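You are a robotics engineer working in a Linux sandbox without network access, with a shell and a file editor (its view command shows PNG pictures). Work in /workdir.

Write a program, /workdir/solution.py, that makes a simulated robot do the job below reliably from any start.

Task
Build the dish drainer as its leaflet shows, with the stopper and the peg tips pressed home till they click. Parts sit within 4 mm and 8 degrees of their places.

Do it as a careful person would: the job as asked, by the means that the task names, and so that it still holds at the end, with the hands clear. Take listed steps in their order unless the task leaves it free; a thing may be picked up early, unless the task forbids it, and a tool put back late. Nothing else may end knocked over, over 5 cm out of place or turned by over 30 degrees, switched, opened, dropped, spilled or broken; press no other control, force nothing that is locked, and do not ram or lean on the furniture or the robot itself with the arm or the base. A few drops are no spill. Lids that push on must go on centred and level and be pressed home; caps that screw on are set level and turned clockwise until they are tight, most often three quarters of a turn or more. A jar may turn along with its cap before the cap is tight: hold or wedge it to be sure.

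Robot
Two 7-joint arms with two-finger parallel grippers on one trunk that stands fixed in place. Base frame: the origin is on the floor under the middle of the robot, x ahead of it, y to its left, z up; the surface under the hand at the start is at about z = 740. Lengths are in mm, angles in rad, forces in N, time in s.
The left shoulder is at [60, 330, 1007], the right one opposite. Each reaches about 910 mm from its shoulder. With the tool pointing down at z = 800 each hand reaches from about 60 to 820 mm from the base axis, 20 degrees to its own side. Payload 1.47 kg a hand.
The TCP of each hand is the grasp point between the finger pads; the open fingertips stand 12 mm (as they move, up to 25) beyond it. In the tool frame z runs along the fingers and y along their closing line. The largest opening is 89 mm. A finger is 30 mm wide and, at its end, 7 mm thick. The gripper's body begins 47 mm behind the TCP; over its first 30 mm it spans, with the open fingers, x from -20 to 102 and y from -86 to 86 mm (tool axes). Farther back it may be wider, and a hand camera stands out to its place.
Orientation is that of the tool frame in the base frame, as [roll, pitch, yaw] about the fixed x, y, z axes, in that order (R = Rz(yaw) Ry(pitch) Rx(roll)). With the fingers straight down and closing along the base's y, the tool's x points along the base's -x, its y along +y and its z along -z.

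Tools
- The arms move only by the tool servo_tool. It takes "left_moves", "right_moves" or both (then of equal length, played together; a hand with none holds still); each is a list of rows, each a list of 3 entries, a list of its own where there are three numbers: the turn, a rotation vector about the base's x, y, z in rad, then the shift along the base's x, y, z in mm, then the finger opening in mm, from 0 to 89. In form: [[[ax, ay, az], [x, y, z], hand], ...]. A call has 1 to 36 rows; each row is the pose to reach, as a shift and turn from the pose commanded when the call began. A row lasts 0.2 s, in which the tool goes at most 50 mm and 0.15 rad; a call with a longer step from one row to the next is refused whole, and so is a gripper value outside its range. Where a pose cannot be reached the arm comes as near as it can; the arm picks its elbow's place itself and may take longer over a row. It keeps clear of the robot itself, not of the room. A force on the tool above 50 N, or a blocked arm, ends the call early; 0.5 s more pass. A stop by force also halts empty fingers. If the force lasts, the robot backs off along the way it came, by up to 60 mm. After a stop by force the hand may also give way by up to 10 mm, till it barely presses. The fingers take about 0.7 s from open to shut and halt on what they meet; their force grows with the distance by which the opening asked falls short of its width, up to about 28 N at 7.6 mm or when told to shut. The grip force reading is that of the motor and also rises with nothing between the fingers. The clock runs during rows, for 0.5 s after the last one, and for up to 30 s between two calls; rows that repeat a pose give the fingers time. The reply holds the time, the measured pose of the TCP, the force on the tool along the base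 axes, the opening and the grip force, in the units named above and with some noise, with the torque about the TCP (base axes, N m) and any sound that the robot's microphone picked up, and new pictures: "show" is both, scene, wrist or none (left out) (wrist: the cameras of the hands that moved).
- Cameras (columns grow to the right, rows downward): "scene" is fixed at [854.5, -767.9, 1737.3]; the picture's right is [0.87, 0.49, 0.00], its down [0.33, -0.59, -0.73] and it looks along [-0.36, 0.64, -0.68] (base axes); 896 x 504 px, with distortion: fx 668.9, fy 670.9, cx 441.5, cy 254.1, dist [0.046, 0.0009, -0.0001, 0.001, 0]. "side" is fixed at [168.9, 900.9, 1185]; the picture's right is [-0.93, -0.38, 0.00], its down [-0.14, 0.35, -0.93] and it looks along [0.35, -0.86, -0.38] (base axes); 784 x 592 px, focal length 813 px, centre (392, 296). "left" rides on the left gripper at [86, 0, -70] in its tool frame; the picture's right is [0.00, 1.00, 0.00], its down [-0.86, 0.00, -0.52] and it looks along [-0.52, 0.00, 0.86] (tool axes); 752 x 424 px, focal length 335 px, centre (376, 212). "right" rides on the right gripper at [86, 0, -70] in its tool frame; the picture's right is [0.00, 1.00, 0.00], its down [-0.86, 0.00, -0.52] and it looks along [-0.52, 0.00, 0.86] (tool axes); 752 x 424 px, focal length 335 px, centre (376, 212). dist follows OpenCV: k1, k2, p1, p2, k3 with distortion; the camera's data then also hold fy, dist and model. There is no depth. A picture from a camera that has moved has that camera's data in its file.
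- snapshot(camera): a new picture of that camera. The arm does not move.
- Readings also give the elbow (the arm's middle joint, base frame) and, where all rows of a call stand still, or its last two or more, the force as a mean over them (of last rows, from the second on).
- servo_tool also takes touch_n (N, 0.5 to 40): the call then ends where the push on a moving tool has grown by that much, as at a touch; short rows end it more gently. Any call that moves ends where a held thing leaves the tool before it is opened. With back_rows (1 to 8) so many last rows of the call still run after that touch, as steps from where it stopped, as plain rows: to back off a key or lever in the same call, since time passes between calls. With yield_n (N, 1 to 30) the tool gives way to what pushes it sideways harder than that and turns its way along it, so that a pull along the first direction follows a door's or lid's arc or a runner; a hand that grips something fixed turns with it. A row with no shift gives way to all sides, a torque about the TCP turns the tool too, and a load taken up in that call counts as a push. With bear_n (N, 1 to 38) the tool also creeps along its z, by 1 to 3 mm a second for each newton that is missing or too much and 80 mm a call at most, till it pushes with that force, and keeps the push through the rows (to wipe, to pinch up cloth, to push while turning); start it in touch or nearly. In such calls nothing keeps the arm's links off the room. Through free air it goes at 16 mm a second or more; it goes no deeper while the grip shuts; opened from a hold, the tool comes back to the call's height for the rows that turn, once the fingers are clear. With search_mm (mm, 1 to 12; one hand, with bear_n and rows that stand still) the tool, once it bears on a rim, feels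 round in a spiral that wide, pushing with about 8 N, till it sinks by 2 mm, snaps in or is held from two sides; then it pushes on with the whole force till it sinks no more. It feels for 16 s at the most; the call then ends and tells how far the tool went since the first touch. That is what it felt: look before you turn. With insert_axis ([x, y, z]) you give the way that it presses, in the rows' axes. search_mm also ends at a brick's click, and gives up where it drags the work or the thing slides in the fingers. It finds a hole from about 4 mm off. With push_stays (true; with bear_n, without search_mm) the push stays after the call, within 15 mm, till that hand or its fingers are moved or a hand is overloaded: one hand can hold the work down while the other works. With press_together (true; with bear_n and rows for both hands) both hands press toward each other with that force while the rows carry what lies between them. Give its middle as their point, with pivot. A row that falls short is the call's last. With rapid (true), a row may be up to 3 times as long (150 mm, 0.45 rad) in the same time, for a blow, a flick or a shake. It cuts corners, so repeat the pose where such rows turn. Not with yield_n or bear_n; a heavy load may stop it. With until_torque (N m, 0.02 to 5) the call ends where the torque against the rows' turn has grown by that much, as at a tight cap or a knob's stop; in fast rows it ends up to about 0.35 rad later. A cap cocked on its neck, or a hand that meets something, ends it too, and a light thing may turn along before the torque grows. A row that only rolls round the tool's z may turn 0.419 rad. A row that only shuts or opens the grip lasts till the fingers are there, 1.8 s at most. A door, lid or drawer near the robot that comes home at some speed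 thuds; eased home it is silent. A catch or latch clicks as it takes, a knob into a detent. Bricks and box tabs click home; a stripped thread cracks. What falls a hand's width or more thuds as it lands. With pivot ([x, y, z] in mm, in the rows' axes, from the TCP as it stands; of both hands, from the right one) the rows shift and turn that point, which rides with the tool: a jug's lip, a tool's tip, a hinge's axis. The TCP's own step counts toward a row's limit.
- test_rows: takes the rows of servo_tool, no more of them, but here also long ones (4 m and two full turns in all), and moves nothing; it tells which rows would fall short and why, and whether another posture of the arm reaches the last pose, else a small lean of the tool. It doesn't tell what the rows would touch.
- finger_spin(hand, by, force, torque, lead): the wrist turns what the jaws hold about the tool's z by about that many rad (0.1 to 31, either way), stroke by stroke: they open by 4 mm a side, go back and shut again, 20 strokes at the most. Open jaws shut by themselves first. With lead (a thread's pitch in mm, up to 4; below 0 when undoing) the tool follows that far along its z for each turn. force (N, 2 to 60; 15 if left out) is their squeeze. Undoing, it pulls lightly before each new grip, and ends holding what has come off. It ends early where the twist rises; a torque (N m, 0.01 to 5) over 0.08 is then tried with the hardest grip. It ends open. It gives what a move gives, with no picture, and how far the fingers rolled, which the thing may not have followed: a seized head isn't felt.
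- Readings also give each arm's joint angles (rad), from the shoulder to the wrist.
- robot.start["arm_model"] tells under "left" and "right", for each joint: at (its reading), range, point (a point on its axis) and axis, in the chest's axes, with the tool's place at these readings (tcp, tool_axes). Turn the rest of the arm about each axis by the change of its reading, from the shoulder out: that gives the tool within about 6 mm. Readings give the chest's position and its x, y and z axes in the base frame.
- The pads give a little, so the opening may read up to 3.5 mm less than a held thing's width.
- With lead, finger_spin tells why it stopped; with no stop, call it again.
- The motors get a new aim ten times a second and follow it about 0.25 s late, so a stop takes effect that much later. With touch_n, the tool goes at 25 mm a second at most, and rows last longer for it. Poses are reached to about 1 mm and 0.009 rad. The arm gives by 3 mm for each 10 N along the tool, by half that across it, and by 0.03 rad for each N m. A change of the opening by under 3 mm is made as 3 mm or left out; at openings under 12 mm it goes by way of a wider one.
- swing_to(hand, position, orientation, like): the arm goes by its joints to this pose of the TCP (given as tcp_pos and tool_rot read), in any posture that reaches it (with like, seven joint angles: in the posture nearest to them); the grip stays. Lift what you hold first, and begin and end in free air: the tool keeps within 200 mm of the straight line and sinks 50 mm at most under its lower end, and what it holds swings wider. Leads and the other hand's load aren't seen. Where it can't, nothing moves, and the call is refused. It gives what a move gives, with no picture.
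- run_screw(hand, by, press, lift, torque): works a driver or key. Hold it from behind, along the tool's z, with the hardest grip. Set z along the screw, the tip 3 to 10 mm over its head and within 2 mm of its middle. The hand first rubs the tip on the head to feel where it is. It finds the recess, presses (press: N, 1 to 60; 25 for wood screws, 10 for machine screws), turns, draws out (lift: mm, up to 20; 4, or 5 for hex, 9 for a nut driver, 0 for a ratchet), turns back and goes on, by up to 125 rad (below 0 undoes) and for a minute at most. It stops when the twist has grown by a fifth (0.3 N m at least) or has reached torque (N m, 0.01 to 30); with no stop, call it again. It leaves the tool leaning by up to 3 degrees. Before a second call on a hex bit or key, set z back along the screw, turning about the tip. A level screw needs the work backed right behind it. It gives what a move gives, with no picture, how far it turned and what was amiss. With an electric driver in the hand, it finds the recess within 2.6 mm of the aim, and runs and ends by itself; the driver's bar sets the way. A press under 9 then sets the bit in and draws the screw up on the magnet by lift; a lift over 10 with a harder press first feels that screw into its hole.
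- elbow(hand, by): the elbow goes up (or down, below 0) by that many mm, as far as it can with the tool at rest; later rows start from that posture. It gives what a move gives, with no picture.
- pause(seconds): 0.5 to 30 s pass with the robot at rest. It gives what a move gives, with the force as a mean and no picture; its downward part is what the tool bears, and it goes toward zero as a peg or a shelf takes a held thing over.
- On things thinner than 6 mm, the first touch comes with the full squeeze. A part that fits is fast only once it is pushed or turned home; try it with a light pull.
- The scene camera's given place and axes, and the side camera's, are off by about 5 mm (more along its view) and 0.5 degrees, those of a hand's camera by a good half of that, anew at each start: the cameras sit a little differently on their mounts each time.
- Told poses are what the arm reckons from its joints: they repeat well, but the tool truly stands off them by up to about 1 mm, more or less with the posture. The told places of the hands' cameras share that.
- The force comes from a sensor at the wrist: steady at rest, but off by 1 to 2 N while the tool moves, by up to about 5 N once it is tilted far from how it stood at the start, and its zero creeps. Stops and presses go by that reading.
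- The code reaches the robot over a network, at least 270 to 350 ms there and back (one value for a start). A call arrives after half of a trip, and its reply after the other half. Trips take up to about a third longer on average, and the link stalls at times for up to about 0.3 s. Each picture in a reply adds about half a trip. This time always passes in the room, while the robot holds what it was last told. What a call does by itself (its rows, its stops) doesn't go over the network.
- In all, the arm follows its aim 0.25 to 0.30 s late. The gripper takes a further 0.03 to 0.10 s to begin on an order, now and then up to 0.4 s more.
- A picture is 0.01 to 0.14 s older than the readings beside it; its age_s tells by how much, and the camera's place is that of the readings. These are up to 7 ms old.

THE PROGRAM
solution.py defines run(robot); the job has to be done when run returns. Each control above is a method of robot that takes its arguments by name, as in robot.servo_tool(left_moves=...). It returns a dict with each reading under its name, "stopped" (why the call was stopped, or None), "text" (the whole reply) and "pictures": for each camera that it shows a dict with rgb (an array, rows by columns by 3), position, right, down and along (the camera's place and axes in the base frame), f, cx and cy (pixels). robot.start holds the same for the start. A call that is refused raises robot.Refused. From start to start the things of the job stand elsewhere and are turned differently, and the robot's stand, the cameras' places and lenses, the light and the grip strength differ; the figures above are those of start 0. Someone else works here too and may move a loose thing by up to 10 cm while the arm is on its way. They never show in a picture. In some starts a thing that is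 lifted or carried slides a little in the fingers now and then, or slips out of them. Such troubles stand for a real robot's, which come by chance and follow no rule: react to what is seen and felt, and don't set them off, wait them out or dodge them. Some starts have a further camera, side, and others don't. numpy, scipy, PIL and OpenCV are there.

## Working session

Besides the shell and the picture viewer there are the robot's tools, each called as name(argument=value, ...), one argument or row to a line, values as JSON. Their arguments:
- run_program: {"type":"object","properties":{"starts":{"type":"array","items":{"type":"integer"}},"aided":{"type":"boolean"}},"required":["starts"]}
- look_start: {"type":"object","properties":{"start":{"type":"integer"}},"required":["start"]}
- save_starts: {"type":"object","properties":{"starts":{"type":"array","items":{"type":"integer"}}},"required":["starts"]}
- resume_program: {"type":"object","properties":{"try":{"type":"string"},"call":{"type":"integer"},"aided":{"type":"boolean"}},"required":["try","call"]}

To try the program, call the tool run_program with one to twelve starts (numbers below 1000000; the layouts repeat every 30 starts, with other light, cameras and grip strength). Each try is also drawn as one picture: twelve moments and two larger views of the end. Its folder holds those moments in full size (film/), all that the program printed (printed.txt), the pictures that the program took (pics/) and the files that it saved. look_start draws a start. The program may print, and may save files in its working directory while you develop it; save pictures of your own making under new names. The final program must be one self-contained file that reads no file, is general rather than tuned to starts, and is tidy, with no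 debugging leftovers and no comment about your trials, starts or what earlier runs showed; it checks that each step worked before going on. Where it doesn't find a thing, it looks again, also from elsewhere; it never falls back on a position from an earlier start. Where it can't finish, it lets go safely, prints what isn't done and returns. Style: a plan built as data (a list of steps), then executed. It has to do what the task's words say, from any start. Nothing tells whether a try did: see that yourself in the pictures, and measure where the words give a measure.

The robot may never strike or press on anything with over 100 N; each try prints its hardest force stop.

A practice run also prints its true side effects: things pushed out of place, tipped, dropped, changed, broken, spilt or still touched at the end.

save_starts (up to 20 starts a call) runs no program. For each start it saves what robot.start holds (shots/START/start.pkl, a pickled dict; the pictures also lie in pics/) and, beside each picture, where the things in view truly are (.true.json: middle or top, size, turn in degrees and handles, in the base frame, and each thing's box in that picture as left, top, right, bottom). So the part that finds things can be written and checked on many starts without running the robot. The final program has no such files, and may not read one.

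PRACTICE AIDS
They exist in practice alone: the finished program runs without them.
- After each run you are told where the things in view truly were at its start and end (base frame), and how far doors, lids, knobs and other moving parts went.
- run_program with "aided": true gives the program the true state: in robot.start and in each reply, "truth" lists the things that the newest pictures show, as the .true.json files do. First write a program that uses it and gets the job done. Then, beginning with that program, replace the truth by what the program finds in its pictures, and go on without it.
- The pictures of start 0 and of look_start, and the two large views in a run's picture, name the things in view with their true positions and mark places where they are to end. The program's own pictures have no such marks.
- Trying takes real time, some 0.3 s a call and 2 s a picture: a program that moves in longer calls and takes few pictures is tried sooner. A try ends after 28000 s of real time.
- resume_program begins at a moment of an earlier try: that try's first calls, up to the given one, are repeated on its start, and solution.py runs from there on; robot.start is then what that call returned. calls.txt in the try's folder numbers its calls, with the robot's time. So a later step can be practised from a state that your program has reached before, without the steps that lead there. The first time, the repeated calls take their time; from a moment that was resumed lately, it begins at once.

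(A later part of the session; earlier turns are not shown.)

```bash
cd /workdir; ls; cat src/00_head.py src/10_geometry.py src/20_parts.py
```

```text
cal1.py
cal2.py
cal3.py
data
dev.py
g1.py
geo.py
l1.py
lib.py
mont.py
pics
runs
shots
solution.py
src
start0
t1.py
view
"""Builds the dish drainer in the order of its leaflet.

The hand cameras find the parts by matching edge models, and are themselves calibrated
on the tray. PLAN lists the steps. For each, a grasp is chosen that is in reach and clear
of everything, the part is picked up, measured in the fingers together with its place,
pushed home by feel, and looked at once more. Lengths are in mm, angles in rad, forces in N.
"""
import math
from dataclasses import dataclass, field

import cv2
import numpy as np
from scipy import fft
from scipy.spatial.transform import Rotation

TABLE_Z = 740.0
DEG = math.pi / 180


# ---------------------------------------------------------------- geometry

UP = np.array([0.0, 0.0, 1.0])


def pose(position=(0, 0, 0), rotation=None):
    """A rigid motion as a 4 x 4 matrix."""
    T = np.eye(4)
    T[:3, 3] = position
    if rotation is not None:
        T[:3, :3] = rotation
    return T


def turn(x=0.0, y=0.0, z=0.0):
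    """The pose that turns by a rotation vector."""
    return pose(rotation=Rotation.from_rotvec([x, y, z]).as_matrix())


def shift(x=0.0, y=0.0, z=0.0):
    return pose((x, y, z))


def upright(x, y, z, yaw=0.0):
    return shift(x, y, z) @ turn(z=yaw)


def inverse(T):
    return pose(-T[:3, :3].T @ T[:3, 3], T[:3, :3].T)


def apply(T, points):
    return np.asarray(points, float) @ T[:3, :3].T + T[:3, 3]


def rotvec(T):
    return Rotation.from_matrix(T[:3, :3]).as_rotvec()


def twist(six):
    """The pose of a shift and a rotation vector."""
    return shift(*six[:3]) @ turn(*six[3:])


def untwist(T):
    return np.r_[T[:3, 3], rotvec(T)]


def yaw_of(T):
    return math.atan2(T[1, 0], T[0, 0])


def lean_of(T):
    return math.acos(min(1.0, max(-1.0, T[2, 2])))


def norm(v):
    return float(np.linalg.norm(v))


def unit(v):
    return v / np.maximum(np.linalg.norm(v, axis=-1, keepdims=True), 1e-9)


def wrap(angle, period=2 * math.pi):
    return (angle + period / 2) % period - period / 2


def circle(radius, z, x=0.0, y=0.0, n=24):
    a = np.arange(n) * 2 * math.pi / n
    return np.c_[x + radius * np.cos(a), y + radius * np.sin(a), np.full(n, float(z))]


def oblong(half_x, half_y, z, corner=0.0, x=0.0, y=0.0):
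    """A level rectangle with round corners, anticlockwise from above."""
    points = []
    for k, (sx, sy) in enumerate([(1, 1), (-1, 1), (-1, -1), (1, -1)]):
        for a in (np.linspace(0, 1, 5) if corner else [0.5]):
            a = (k + a) * math.pi / 2
            points.append([x + sx * (half_x - corner) + corner * math.cos(a),
                           y + sy * (half_y - corner) + corner * math.sin(a), z])
    return np.array(points, float)


def lathe(profile, x=0.0, y=0.0):
    return np.vstack([circle(r, z, x, y) for r, z in profile])


class Box:
    """A solid box, for clearances and for what hides what."""

    def __init__(self, T, half):
        self.T, self.half = T, np.asarray(half, float)

    @staticmethod
    def between(low, high):
        low, high = np.asarray(low, float), np.asarray(high, float)
        return Box(pose((low + high) / 2), np.abs(high - low) / 2)

    def moved(self, T):
        return Box(T @ self.T, self.half)

    def local(self, points):
        return (points - self.T[:3, 3]) @ self.T[:3, :3]

    def distance(self, points):
        """Signed distance of each point from the surface."""
        d = np.abs(self.local(points)) - self.half
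        return np.linalg.norm(np.maximum(d, 0), axis=-1) + np.minimum(d.max(axis=-1), 0)

    def hides(self, eye, points, margin=0.0):
        """Which of the points have this box between them and the eye."""
        start = self.local(eye)
        ray = self.local(points) - start
        ray[np.abs(ray) < 1e-9] = 1e-9
        a, b = (-self.half - margin - start) / ray, (self.half + margin - start) / ray
        enter, leave = np.minimum(a, b).max(axis=-1), np.maximum(a, b).min(axis=-1)
        return (enter < leave) & (leave > 0) & (enter < 1 - (2 + 2 * margin) / np.linalg.norm(ray, axis=-1))

    def skin(self, step):
        """Points spread over the surface."""
        axes = [np.linspace(-h, h, max(2, math.ceil(2 * h / step) + 1)) for h in self.half]
        grid = np.stack(np.meshgrid(*axes), -1).reshape(-1, 3)
        return apply(self.T, grid[(np.abs(grid) > self.half - 1e-6).any(axis=1)])


# ---------------------------------------------------------------- the hand's shape

PAD_HALF = 15.0
FINGERS_DOWN = turn(x=math.pi)


def fingertip(opening):
    """How far the fingertips stand beyond the TCP; they swing on 55 mm links."""
    return math.sqrt(55 ** 2 - (opening / 2 - 9) ** 2) - 30


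def finger_boxes(opening):
    tip, side = fingertip(opening), opening / 2
    boxes = []
    for s in (-1, 1):
        boxes += [Box.between((-PAD_HALF, s * side, tip - 38), (PAD_HALF, s * (side + 7), tip)),
                  Box.between((-PAD_HALF, s * (side + 6), tip - 42), (PAD_HALF, s * (side + 13), tip - 7)),
                  Box.between((-PAD_HALF, s * (side + 2), -50), (PAD_HALF, s * (side + 19), tip - 36))]
    return boxes


def body_boxes(opening):
    tip, side = fingertip(opening), opening / 2
    boxes = [Box.between((-24, -54, -100), (31, 54, -47)), Box.between((-40, -52, -165), (40, 52, -100)),
             Box.between((-58, -20, -124), (-30, 20, -84)), Box.between((35, -8, -126), (88, 8, -88)),
             Box.between((74, -15, -101), (111, 15, -63))]
    for s in (-1, 1):
        boxes += [Box.between((-9, s * side, -88), (9, s * (side + 32), tip - 46)),
                  Box.between((-9, s * side, -88), (9, s * (0.8 * side + 54), 1.8 * tip - 80))]
    return boxes


# ---------------------------------------------------------------- the things

@dataclass
class Edge:
    """An edge that a camera can see.

    style is "outline" (of convex pieces), "rim" (an anticlockwise loop on a face that looks
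    towards facing), "line" (an open rim) or "wire". looks lists colours, each with +1 where
    the inside has more of it than the outside and -1 where it has less.
    """
    style: str
    pieces: list
    looks: tuple
    trust: float = 1.0
    radius: float = 0.0
    sunk: bool = False
    facing: tuple = (0, 0, 1)


@dataclass
class Grasp:
    tool: np.ndarray
    width: float
    opening: float
    cost: float


@dataclass(eq=False)
class Kind:
    """A kind of thing; its frame stands in the middle of its foot. folds is its symmetry about z, 0 if round."""
    name: str
    edges: list
    solids: list
    folds: int
    grasps: list = field(default_factory=list)
    proof: float = 0.45

    def turns(self):
        n = self.folds or 24
        return [turn(z=2 * math.pi * k / n) for k in range(n)]


BRIGHT, DARK = (("light", 1),), (("light", -1),)
TEAL, RED, WOOD = (("teal", 1),), (("red", 1),), (("wood", 1),)
PALE = (("light", 1), ("wood", -1), ("light", -0.5))


def block(half_x, half_y, low, high, corner=0.0):
    return np.vstack([oblong(half_x, half_y, z, corner) for z in (low, high)])


def post(half_x, half_y, low, high, x=0.0, y=0.0):
    return Box.between((x - half_x, y - half_y, low), (x + half_x, y + half_y, high))


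def walls(half_x, half_y, thick, high):
    return ([post(thick / 2, half_y, 0, high, x=s * (half_x - thick / 2)) for s in (-1, 1)]
            + [post(half_x, thick / 2, 0, high, y=s * (half_y - thick / 2)) for s in (-1, 1)])


def pinches(floor, width, spare, tilts, x=0.0, heading=0.0, cost=0.0):
    """Grasps about the upright line at x, with the fingers' lowest corner at height floor."""
    grasps = []
    for tilt in tilts:
        side = math.copysign(1, tilt)
        corner = (x - side * (PAD_HALF - 13 * min(abs(tilt) / 45, 1)), 0, floor)
        tool = (turn(z=heading) @ shift(*corner) @ turn(y=-tilt * DEG) @ FINGERS_DOWN
                @ shift(side * PAD_HALF, 0, -fingertip(width)))
        grasps.append(Grasp(tool, width, width + spare, cost + abs(tilt) / (20 if tilt > 0 else 10)))
    return grasps


def hoop_wire(n):
    a = np.linspace(0, math.pi, n)
    return np.vstack([(50, 0, 2), np.c_[50 * np.cos(a), 0 * a, 55.3 + 42.3 * np.sin(a)], (-50, 0, 2)])


def wire_boxes(points, radius):
    return [Box(shift(*(a + b) / 2) @ turn(y=-math.atan2(b[2] - a[2], b[0] - a[0])),
                (norm(b - a) / 2 + 1, radius, radius + 0.5)) for a, b in zip(points, points[1:])]


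def printed(points):
    """Points of the leaflet, given across it and up its slope."""
    return np.array([(u, v * math.cos(60 * DEG), v * math.sin(60 * DEG)) for u, v in points])


FLOOR = 4.0
RAIL_X, RAIL_Y, PIN_X = -67.5, 50.0, 96.0
HOLES = [(k - 2.5) * 29.0 for k in range(6)]
SOCKETS = [(74.5, y) for y in (72.0, 0.0, -72.0)]
DRAIN, SEAT = (140.6, -62.0), (140.5, 42.0)
PINS = [(RAIL_X + x, y) for x in (-PIN_X, PIN_X) for y in (-RAIL_Y, RAIL_Y)]
TILTS = (0, 10, 20, 30, 40, 50, -12, -25)

TRAY = Kind(
    "tray",
    [Edge("outline", [block(180, 110.3, 0, 20.5, 8)], DARK, trust=0.3)]
    + [Edge("outline", [lathe([(4.1, 5), (4.1, 16), (3.3, 18)], *p)], BRIGHT) for p in PINS]
    + [Edge("rim", [circle(6.25, 25.6, *p)], DARK) for p in SOCKETS]
    + [Edge("rim", [circle(10.65, 26.7, *p)], BRIGHT, trust=0.5) for p in SOCKETS]
    + [Edge("rim", [circle(8.95, 10.2, *DRAIN)], DARK), Edge("rim", [circle(13.1, 10.2, *DRAIN)], BRIGHT, trust=0.5),
       Edge("rim", [oblong(32, 57.8, 13.5, 0, *SEAT)], BRIGHT, trust=0.3)],
    walls(180, 110, 5, 21) + [post(180, 110, 0, FLOOR), post(13, 13, 0, 10, *DRAIN), post(32, 58, 0, 13, *SEAT)]
    + [post(4, 4, 0, 19, *p) for p in PINS] + [post(10.5, 10.5, 0, 27, *p) for p in SOCKETS],
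    folds=1)

STOPPER = Kind(
    "stopper",
    [Edge("outline", [lathe([(8, 0), (8.7, 5.5)]), lathe([(13, 5.5), (13, 8.6)]), lathe([(7, 8.6), (7, 22), (5.6, 23.4)])], RED)],
    [post(13, 13, 0, 8.6), post(7, 7, 0, 23.4)],
    folds=0, grasps=pinches(10.5, 14, 14, TILTS))

RAIL = Kind(
    "rail",
    [Edge("outline", [block(105, 10, 0, 20)], WOOD, trust=0.4)]
    + [Edge("rim", [circle(4.3, 20, x)], DARK) for x in (-PIN_X, PIN_X)]
    + [Edge("rim", [circle(3.5, 20, x)], DARK) for x in HOLES],
    [post(105, 10, 0, 20)],
    folds=2, grasps=sum((pinches(4, 20, 14, (0, 15, 30, -15), x=x, cost=abs(x) / 15) for x in (0, -30, 30)), []))

HOOP = Kind(
    "hoop",
    [Edge("wire", [hoop_wire(25)], PALE, radius=3.05)],
    wire_boxes(hoop_wire(7), 3),
    folds=2, grasps=pinches(66, 6, 10, (0, 15, 30), x=36) + pinches(78, 6, 10, (0, 15, 30), cost=1.0), proof=0.4)

HOLDER = Kind(
    "holder",
    [Edge("outline", [block(54, 28, 0, 100, 4)], PALE, trust=0.5), Edge("rim", [oblong(51.5, 25.3, 100, 2)], DARK)]
    + [Edge("rim", [circle(1.75, 2.8, x + dx, y, n=12)], DARK, sunk=True)
       for x in (-35.3, 0, 35.3) for dx in (-5, 5) for y in (-11.3, 0, 11.3)],
    walls(54, 28, 2.7, 100),
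    folds=2, grasps=pinches(70, 56, 18, TILTS)
    + pinches(78, 2.7, 14, (0, 20, 30, 40, 50), heading=math.pi / 2, cost=3.0), proof=0.4)
for wall_pinch in HOLDER.grasps[len(TILTS):]:
    wall_pinch.tool = shift(x=52.65) @ wall_pinch.tool

DIVIDER = Kind(
    "divider",
    [Edge("outline", [block(24, 1.5, 0, 112)], TEAL)],
    [post(24, 1.5, 0, 112)],
    folds=2, grasps=pinches(90, 3, 13, (0, 15, -12)) + pinches(99, 48, 12, (0, 10, 20, 30, 40), heading=math.pi / 2, cost=2.0))

PEG = Kind(
    "peg",
    [Edge("outline", [lathe([(5, 0), (6, 1), (6, 102)]), lathe([(4.5, 102), (4.5, 114), (3.6, 115)])],
          (("wood", 1), ("light", 1), ("light", -0.5)))],
    [post(6, 6, 0, 115)],
    folds=0, grasps=pinches(70, 12, 14, TILTS), proof=0.4)

TIP = Kind(
    "tip",
    [Edge("outline", [lathe([(9, 0), (9, 15.3), (7.8, 18.5), (5.3, 20.2), (1, 21)])], TEAL)],
    [post(9, 9, 0, 21)],
    folds=0, grasps=pinches(3, 18, 14, TILTS))

HOOP_RACK = Kind(
    "hoop rack",
    [Edge("outline", [block(105, 60, 0, 20)], WOOD)],
    [post(105, 10, 0, 20, y=-50), post(105, 10, 0, 20, y=50), post(105, 60, 0, 5)],
    folds=2, proof=0.4)

PEG_BLOCK = Kind("peg block", [Edge("outline", [block(113, 35, 0, 25)], WOOD)], [post(113, 35, 0, 25)], folds=2, proof=0.4)

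LEAFLET_FACE = (0, -math.sin(60 * DEG), math.cos(60 * DEG))
LEAFLET = Kind(
    "leaflet",
    [Edge("rim", [printed(p)], DARK, facing=LEAFLET_FACE)
     for p in ([(45, 17.5), (157, 17.5), (157, 86), (45, 86)], [(-197.5, 222), (-129.5, 196), (-106.5, 225), (-171.5, 248)])]
    + [Edge("line", [printed([(-165.5, 52), (-68.5, 18), (-35.5, 55)])], DARK, facing=LEAFLET_FACE)]
    + [Edge("line", [printed([(u, 131), (u + 70, 107), (u + 90, 135)])], DARK, facing=LEAFLET_FACE)
       for u in (-196.5, -95.5, 5.5, 106)],
    [Box(turn(x=60 * DEG) @ shift(0, 150, -4), (212, 158, 6)), post(150, 75, 0, 110, y=140), post(212, 100, 0, 4, y=100)],
    folds=1, proof=0.4)

RACKED = {
    HOOP_RACK: [(HOOP, upright(36 * (k - 2.5), 0, 4, math.pi / 2)) for k in range(6)],
    PEG_BLOCK: [(PEG, upright(x, 0, 4)) for x in (-90, -45, 0)] + [(DIVIDER, upright(x, 0, 4, math.pi / 2)) for x in (44, 89)],
}


class Thing:
    """A thing in the room. It moves along with its host: a rack, the tray, another part or a hand."""

    def __init__(self, kind, T, host=None):
        self.kind, self.host = kind, host
        self.T = T

    @property
    def T(self):
        return self.host.T @ self.local if self.host else self.local

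    @T.setter
    def T(self, T):
        self.local = inverse(self.host.T) @ T if self.host else T

    def attach(self, host):
        T, self.host = self.T, host
        self.T = T

    def boxes(self):
        T = self.T
        return [b.moved(T) for b in self.kind.solids]
```

```bash
cd /workdir; cat src/30_vision.py; cat lib.py t1.py mont.py
```

```text
# ---------------------------------------------------------------- vision

COLOURS = {"light": (1 / 3, 1 / 3, 1 / 3), "teal": (-1, 0.55, 0.45), "red": (0.8, -0.5, -0.3), "wood": (0.7, 0.3, -1)}
PIXEL_ERROR = 1.0


def look_up(image, uv, how=cv2.INTER_LINEAR):
    uv = (uv - 0.5).astype(np.float32)
    return cv2.remap(image, uv[..., 0], uv[..., 1], how, borderMode=cv2.BORDER_REPLICATE)


class Camera:
    def __init__(self, T, f, centre):
        self.T, self.f, self.centre = T, f, np.asarray(centre, float)

    def project(self, points):
        """Pixels and depths of points."""
        q = (points - self.T[:3, 3]) @ self.T[:3, :3]
        return self.centre + self.f * q[..., :2] / np.maximum(q[..., 2:], 1.0), q[..., 2]

    def slopes(self, points):
        """How the pixels change as the points move: n x 2 x 3."""
        uv, depth = self.project(points)
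        R = self.T[:3, :3]
        return (self.f * R.T[None, :2] - (uv - self.centre)[..., None] * R[:, 2]) / depth[:, None, None]

    def trace(self, edge, T, step=3.0):
        """Points along an edge as it is seen from here, and their outward normals in the picture."""
        eye, found = self.T[:3, 3], []
        pieces = [apply(T, p) for p in edge.pieces]
        if edge.style in ("rim", "line") and unit(eye - pieces[0].mean(axis=0)) @ T[:3, :3] @ edge.facing < 0.25:
            return np.zeros((0, 3)), np.zeros((0, 2))
        pixels = [self.project(p)[0].astype(np.float32) for p in pieces]
        for k, (points, uv) in enumerate(zip(pieces, pixels)):
            order = cv2.convexHull(uv, returnPoints=False)[:, 0] if edge.style == "outline" else np.arange(len(uv))[::-1]
            if edge.style in ("outline", "rim"):
                order = np.r_[order, order[0]]
            points, uv = points[order], uv[order]
            depth = np.maximum(self.project(points)[1], 1.0)
            run = np.r_[0, np.cumsum(np.linalg.norm(np.diff(uv, axis=0), axis=1))]
            n = int(np.clip(run[-1] / step, 8, 240))
            at = (np.arange(n) + 0.5) * run[-1] / n
            i = np.clip(np.searchsorted(run, at) - 1, 0, len(run) - 2)
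            t = (at - run[i]) / np.maximum(run[i + 1] - run[i], 1e-9)
            t = t * depth[i] / (t * depth[i] + (1 - t) * depth[i + 1])
            X = points[i] + (points[i + 1] - points[i]) * t[:, None]
            normals = unit(uv[i + 1] - uv[i])[:, ::-1] * (1, -1)
            if edge.style == "wire":
                out = unit(np.cross(points[i + 1] - points[i], X - eye)) * edge.radius
                out *= np.sign(((self.project(X + out)[0] - self.project(X)[0]) * normals).sum(axis=1))[:, None]
                X, normals = np.vstack([X + out, X - out]), np.vstack([normals, -normals])
            for other in pixels[:k] + pixels[k + 1:]:
                hull = cv2.convexHull(other)
                keep = np.array([cv2.pointPolygonTest(hull, (u, v), True) < -1 for u, v in self.project(X)[0]], bool)
                X, normals = X[keep], normals[keep]
            found.append((X, normals))
        return np.vstack([f[0] for f in found]), np.vstack([f[1] for f in found])


class View(Camera):
    """A hand camera's picture. Its place follows the hand's calibration."""

    def __init__(self, hand, picture):
        self.hand, self.tool = hand, hand.T
        self.f, self.centre = picture["f"], np.array([picture["cx"], picture["cy"]])
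        self.blinds = [b.moved(hand.T) for b in finger_boxes(hand.opening) + body_boxes(hand.opening)[:1]]
        rgb = np.asarray(picture["rgb"], np.float32)[..., :3]
        self.size = np.array(rgb.shape[1::-1])
        few = rgb[::4, ::4].reshape(-1, 3)
        grey = few[(np.ptp(few, axis=1) < 0.25 * few.max(axis=1)) & (few.max(axis=1) < 245) & (few.min(axis=1) > 40)]
        self.rgb = rgb * (grey.mean() / grey.mean(axis=0)) if len(grey) > 500 else rgb
        self.cache = {}

    @property
    def T(self):
        return self.tool @ self.hand.mount

    def channel(self, colour):
        """The picture in one colour, and the slope per pixel at which an edge begins to count."""
        if colour not in self.cache:
            image = cv2.GaussianBlur(self.rgb @ np.float32(COLOURS[colour]), (0, 0), 0.7)
            grain = np.median(np.abs(image[::3, 2:] - image[::3, :-2])) / 2
            self.cache[colour] = image, max(2.5, 5 * float(grain))
        return self.cache[colour]

    def gradient(self, colour, blur):
        if (colour, blur) not in self.cache:
            image, least = self.channel(colour)
            dy, dx = np.gradient(cv2.GaussianBlur(image, (0, 0), blur))
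            scale = np.sqrt(dx ** 2 + dy ** 2 + (2.5 * least / blur) ** 2)
            self.cache[colour, blur] = np.dstack([dx / scale, dy / scale])
        return self.cache[colour, blur]

    def sees(self, points, hiding=()):
        uv, depth = self.project(points)
        seen = (depth > 20) & (uv > 4).all(axis=-1) & (uv < self.size - 4).all(axis=-1)
        if seen.any():
            eye, low, high = self.T[:3, 3], uv[seen].min(axis=0), uv[seen].max(axis=0)
            for box in list(hiding) + self.blinds:
                middle, far = self.project(box.T[:3, 3])
                size = norm(box.half) + 2
                spread = 2.5 * self.f * size / max(far - size, 1e-3)
                if (middle + spread > low).all() and (middle - spread < high).all():
                    seen[seen] = ~box.hides(eye, points[seen], 0.7)
        return seen

    def samples(self, kind, T, hiding):
        """The visible edge points of a thing: (looks, points, normals, trust) for each sort of edge."""
        sorts = {}
        for edge in kind.edges:
            X, normals = self.trace(edge, T)
            sorts.setdefault((edge.looks, edge.sunk), []).append((X, normals, np.full(len(X), edge.trust)))
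        found = []
        for (looks, sunk), parts in sorts.items():
            X, normals, trust = (np.concatenate(p) for p in zip(*parts))
            seen = self.sees(X, hiding + [b.moved(T) for b in kind.solids if sunk])
            if seen.any():
                found.append((looks, X[seen], normals[seen], trust[seen]))
        return found

    def nearest_edges(self, looks, points, normals, reach):
        """For each point, how far out along its normal the picture has an edge, and how clear that is (0 to 1)."""
        offsets = np.arange(-reach - 1, reach + 1.1, 0.5)
        lines = self.project(points)[0][:, None] + normals[:, None] * offsets[:, None]
        along = (normals[:, ::-1] * (1, -1))[:, None]
        slope = 0
        for colour, sign in looks:
            image, least = self.channel(colour)
            profile = sum(look_up(image, lines + k * along, cv2.INTER_CUBIC) for k in (-1, 0, 1)) / 3
            slope = np.maximum(slope, sign * (profile[:, :-2] - profile[:, 2:]) / least)
        left, mid, right, offsets = slope[:, :-2], slope[:, 1:-1], slope[:, 2:], offsets[2:-2]
        peaks = np.where((mid >= left) & (mid > right), mid, 0)
        best = np.arange(len(points)), (peaks * np.exp(-(offsets / reach) ** 2)).argmax(axis=1)
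        fine = 0.25 * (left[best] - right[best]) / np.minimum(left[best] - 2 * mid[best] + right[best], -1e-6)
        return offsets[best[1]] + np.clip(fine, -0.3, 0.3), peaks[best] ** 2 / (1 + peaks[best] ** 2)


@dataclass
class Fit:
    T: np.ndarray
    support: float
    count: int

    def proves(self, kind):
        return self.count >= 10 and self.support >= kind.proof


def motion_slopes(slopes, points, frame):
    """How pixels change with a twist of the points in a frame: n x 2 x 6."""
    g = slopes @ frame[:3, :3]
    return np.concatenate([g, np.cross(apply(inverse(frame), points)[:, None], g)], axis=-1)


def rough_twist(kind, T, views, sigma, frame, hiding):
    """The twist, among many drawn within sigma, that lays the model best on the pictures' edges."""
    sets = []
    for view in views:
        for looks, X, normals, trust in view.samples(kind, T, hiding):
            few = slice(None, None, 1 + len(X) // 150)
            X, normals = X[few], normals[few]
            sets.append((view, looks, view.project(X)[0], motion_slopes(view.slopes(X), X, frame), normals, trust[few]))
    best, random = np.zeros(6), np.random.default_rng(0)
    total = sum(s[5].sum() for s in sets)
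    for spread, blur, count in ((1.2, 2.5, 1500), (0.5, 2.5, 400), (0.3, 1.2, 400), (0.12, 1.2, 300)) if sets else ():
        tries = np.vstack([best, best + spread * sigma * random.standard_normal((count, 6))])
        score = -0.006 * ((tries / sigma) ** 2).sum(axis=1)
        for view, looks, uv, J, normals, trust in sets:
            pixels = uv + np.einsum("nij,kj->kni", J, tries, optimize=True)
            match = 0
            for colour, sign in looks:
                match = np.maximum(match, -sign * (look_up(view.gradient(colour, blur), pixels) * normals).sum(axis=-1))
            score += match ** 2 @ trust / total
        best = tries[score.argmax()]
    return best


def fit(kind, T, views, sigma, frame=None, hiding=(), mount_sigma=None):
    """Refine a pose on the pictures' edges; sigma is the doubt about it, as a twist in frame.

    With mount_sigma the camera's place on the hand is refined along with it.
    """
    frame, hiding = T if frame is None else frame, list(hiding)
    hand, mount = views[0].hand, views[0].hand.mount
    doubt = np.maximum(np.r_[sigma, 0.3, np.zeros(6) if mount_sigma is None else mount_sigma], 1e-5)
    x = np.zeros(13)
    if mount_sigma is None:
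        x[:6] = rough_twist(kind, T, views, doubt[:6], frame, hiding)
    support, count = 0.0, 0
    for reach in (4.0, 3.0, 2.0, 2.0) if mount_sigma is None else (12.0, 9.0, 6.0, 4.0, 3.0, 2.0, 2.0):
        now, rows = frame @ twist(x[:6]) @ inverse(frame) @ T, []
        for view in views:
            for looks, X, normals, trust in view.samples(kind, now, hiding):
                offset, clear = view.nearest_edges(looks, X, normals, reach)
                slopes = normals[:, None] @ view.slopes(X)
                J = np.c_[motion_slopes(slopes, X, frame @ twist(x[:6]))[:, 0], np.ones(len(X)),
                          -motion_slopes(slopes, X, view.T)[:, 0]]
                rows.append((J, offset - x[6], clear, trust))
        if not rows:
            return Fit(T, 0.0, 0)
        J, miss, clear, trust = (np.concatenate(r) for r in zip(*rows))
        change = np.zeros(13)
        for scale in np.linspace(reach, max(reach / 4, 0.6), 5):
            weight = trust * clear / (1 + ((miss - J @ change) / scale) ** 2) ** 2 / PIXEL_ERROR ** 2
            change = np.linalg.solve(J.T @ (J * weight[:, None]) + np.diag(doubt ** -2), J.T @ (weight * miss) - x / doubt ** 2)
        x += change
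        if mount_sigma is not None:
            hand.mount = mount @ twist(x[7:])
        support = float(trust * clear @ np.exp(-((miss - J @ change) / 1.5) ** 2) / trust.sum())
        count = len(miss)
    return Fit(frame @ twist(x[:6]) @ inverse(frame) @ T, support, count)


class Survey:
    """Pictures laid onto level planes over a part of the table, to search them for things."""

    def __init__(self, views, low, high, cell=2.5):
        self.views, self.cell = views, cell
        self.xs, self.ys = np.arange(low[0], high[0], cell), np.arange(low[1], high[1], cell)
        self.shape = tuple(fft.next_fast_len(len(a) + int(230 / cell)) for a in (self.xs, self.ys))
        self.planes, self.spectra = {}, {}

    def plane(self, z):
        if z not in self.planes:
            X = np.stack(np.broadcast_arrays(self.xs[:, None], self.ys, z), -1)
            self.planes[z] = []
            for view in self.views:
                seen = cv2.resize(np.float32(view.sees(X[::3, ::3])), X.shape[1::-1]) > 0.99
                self.planes[z].append((view, np.float32(view.project(X)[0]), seen))
        return self.planes[z]

    def spectrum(self, colour, z):
        """The spectrum of the edge directions at height z, as complex numbers."""
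        if (colour, z) not in self.spectra:
            total, count = 0, 0
            for view, uv, seen in self.plane(z):
                image, least = view.channel(colour)
                if colour in ("teal", "red"):
                    image = np.maximum(image - 0.35 * view.channel("light")[0], 0) * 2
                flat = cv2.GaussianBlur(look_up(cv2.GaussianBlur(image, (0, 0), 1.0), uv), (0, 0), 0.8)
                dx, dy = np.gradient(flat)
                total = total + seen * (dx + 1j * dy) / np.sqrt(dx ** 2 + dy ** 2 + (2 * least) ** 2)
                count = count + seen
            self.spectra[colour, z] = fft.fft2(np.complex64(total / np.maximum(count, 1)), self.shape)
        return self.spectra[colour, z]

    def search(self, kind, wanted, rest=np.eye(4), yaws=None):
        """The likeliest poses of a thing that rests on the table like that, best first."""
        above = Camera(shift(z=600) @ FINGERS_DOWN, 600.0, (0, 0))
        layers = {}
        for edge in kind.edges:
            X, normals = above.trace(edge, rest, step=2.0)
            if edge.sunk or not len(X):
                continue
            colour, sign = edge.looks[0]
            for (x, y, z), (u, v) in zip(X, normals):
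                mark = (x + 1j * y, -sign * (u - 1j * v) / math.sqrt(len(X)))
                layers.setdefault((colour, TABLE_Z + 10 * round(z / 10)), []).append(mark)
        layers = {key: np.array(marks).T for key, marks in layers.items()}
        weight = sum(np.abs(marks[1]).sum() for marks in layers.values())
        size = max(np.abs(marks[0]).max() for marks in layers.values())
        standing = lean_of(rest) < 0.1
        if yaws is None:
            span = 2 * math.pi / (max(kind.folds, 1) if standing else 1)
            yaws = [0.0] if standing and not kind.folds else np.arange(0, span, min(2 * self.cell / size, 0.3))
        best = np.zeros((len(self.xs), len(self.ys)), np.float32)
        best_yaw = np.zeros_like(best)
        for yaw in yaws:
            product = 0
            for key, marks in layers.items():
                where, normals = marks * np.exp(1j * yaw)
                stencil = np.zeros(self.shape, np.complex64)
                np.add.at(stencil, (np.rint(where.real / self.cell).astype(int), np.rint(where.imag / self.cell).astype(int)), normals)
                product = product + self.spectrum(*key) * fft.fft2(stencil).conj()
            score = fft.ifft2(product).real[:best.shape[0], :best.shape[1]] / weight
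            best_yaw[score > best] = yaw
            best = np.maximum(best, score)
        poses = []
        while len(poses) < wanted and best.max() > 0.15:
            i, j = np.unravel_index(best.argmax(), best.shape)
            poses.append((float(best[i, j]), upright(self.xs[i], self.ys[j], TABLE_Z, float(best_yaw[i, j])) @ rest))
            best[np.hypot(self.xs[:, None] - self.xs[i], self.ys - self.ys[j]) < 16] = 0
        return poses


import glob,time,pickle,sys
for f in sorted(glob.glob('/workdir/src/[0-8]*.py')): exec(compile(open(f).read(),f,'exec'))
from mont import mont
np.set_printoptions(suppress=True,precision=2,linewidth=170)
def xyy(T): return np.r_[T[:3,3],np.degrees(yaw_of(T)),np.degrees(lean_of(T))].round(1)
def draw(view,items,centre=None,scale=1,size=None,gamma=1,hiding=()):
    w,h=size or (int(752*scale),int(424*scale)); u,v=view.project(np.array(centre,float))[0] if centre is not None else (376,212)
    M=np.array([[scale,0,w/2-scale*(u-.5)],[0,scale,h/2-scale*(v-.5)]])
    im=cv2.warpAffine(np.clip(view.rgb[...,::-1],0,255).astype(np.uint8),M,(w,h),flags=cv2.INTER_CUBIC); im=(255*(im/255.)**gamma).astype(np.uint8)
    for kind,T in items:
        for looks,X,n,t in view.samples(kind,T,list(hiding)):
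            for p in (view.project(X)[0]-(u,v))*scale+(w/2,h/2): cv2.circle(im,(int(p[0]*16),int(p[1]*16)),12,(0,255,0) if kind.name not in('tip','divider') else (255,0,255),-1,cv2.LINE_AA,4)
    return im
from lib import *
log=pickle.load(open('data/cal0.pkl','rb'))
M0=pose((86,0,-70),Rotation.from_matrix(np.array([[0,1,0],[-.8556,0,-.5176],[-.5176,0,.8556]]).T).as_matrix())
class H: pass
hs={h:H() for h in('left','right')}
for h in hs.values(): h.mount=M0.copy()
def V(i):
    t,h,r=log[i]; hs[h].T=pose(r[h+'_tcp_pos'],Rotation.from_euler('xyz',r[h+'_tool_rot']).as_matrix()); hs[h].opening=r[h+'_opening']; return View(hs[h],r['pictures'][h])
vs=[V(i) for i in(8,17,18,27,40,52,50)]
S=Survey(vs,(180,-520),(960,560))
for k in (TRAY,RAIL,HOLDER,HOOP_RACK,PEG_BLOCK,TIP,STOPPER,LEAFLET):
    t=time.time(); res=S.search(k,4,yaws=np.arange(-120,-60,1.5)*DEG if k is LEAFLET else None); t=time.time()-t; print(k.name,round(t,1))
    for s,T in res:
        t=time.time(); f=fit(k,T,vs,(3,3,0,0,0,2*DEG if k.folds else 0)); print('   ',round(s,2),xyy(T),'->',xyy(f.T),round(f.support,2),f.count,round(time.time()-t,2))
import sys,cv2,numpy as np
def mont(files,out='view/m.png',cols=2,scale=1.0,rot=False):
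    ims=[cv2.imread(f) if isinstance(f,str) else f for f in files]
    if rot: ims=[np.ascontiguousarray(i[::-1,::-1]) for i in ims]
    ims=[cv2.resize(i,None,fx=scale,fy=scale,interpolation=cv2.INTER_CUBIC if scale>1 else cv2.INTER_AREA) for i in ims]
    for i,f in zip(ims,files):
        if isinstance(f,str): cv2.putText(i,f.split('/')[-1][:-4],(3,14),0,0.5,(0,255,255),1)
    h=max(i.shape[0] for i in ims); w=max(i.shape[1] for i in ims)
    rows=(len(ims)+cols-1)//cols
    M=np.zeros((rows*h,cols*w,3),np.uint8)
    for k,i in enumerate(ims): M[k//cols*h:k//cols*h+i.shape[0],k%cols*w:k%cols*w+i.shape[1]]=i
    cv2.imwrite(out,M)
if __name__=='__main__':
    mont(sys.argv[3:],cols=int(sys.argv[1]),scale=float(sys.argv[2]))
```

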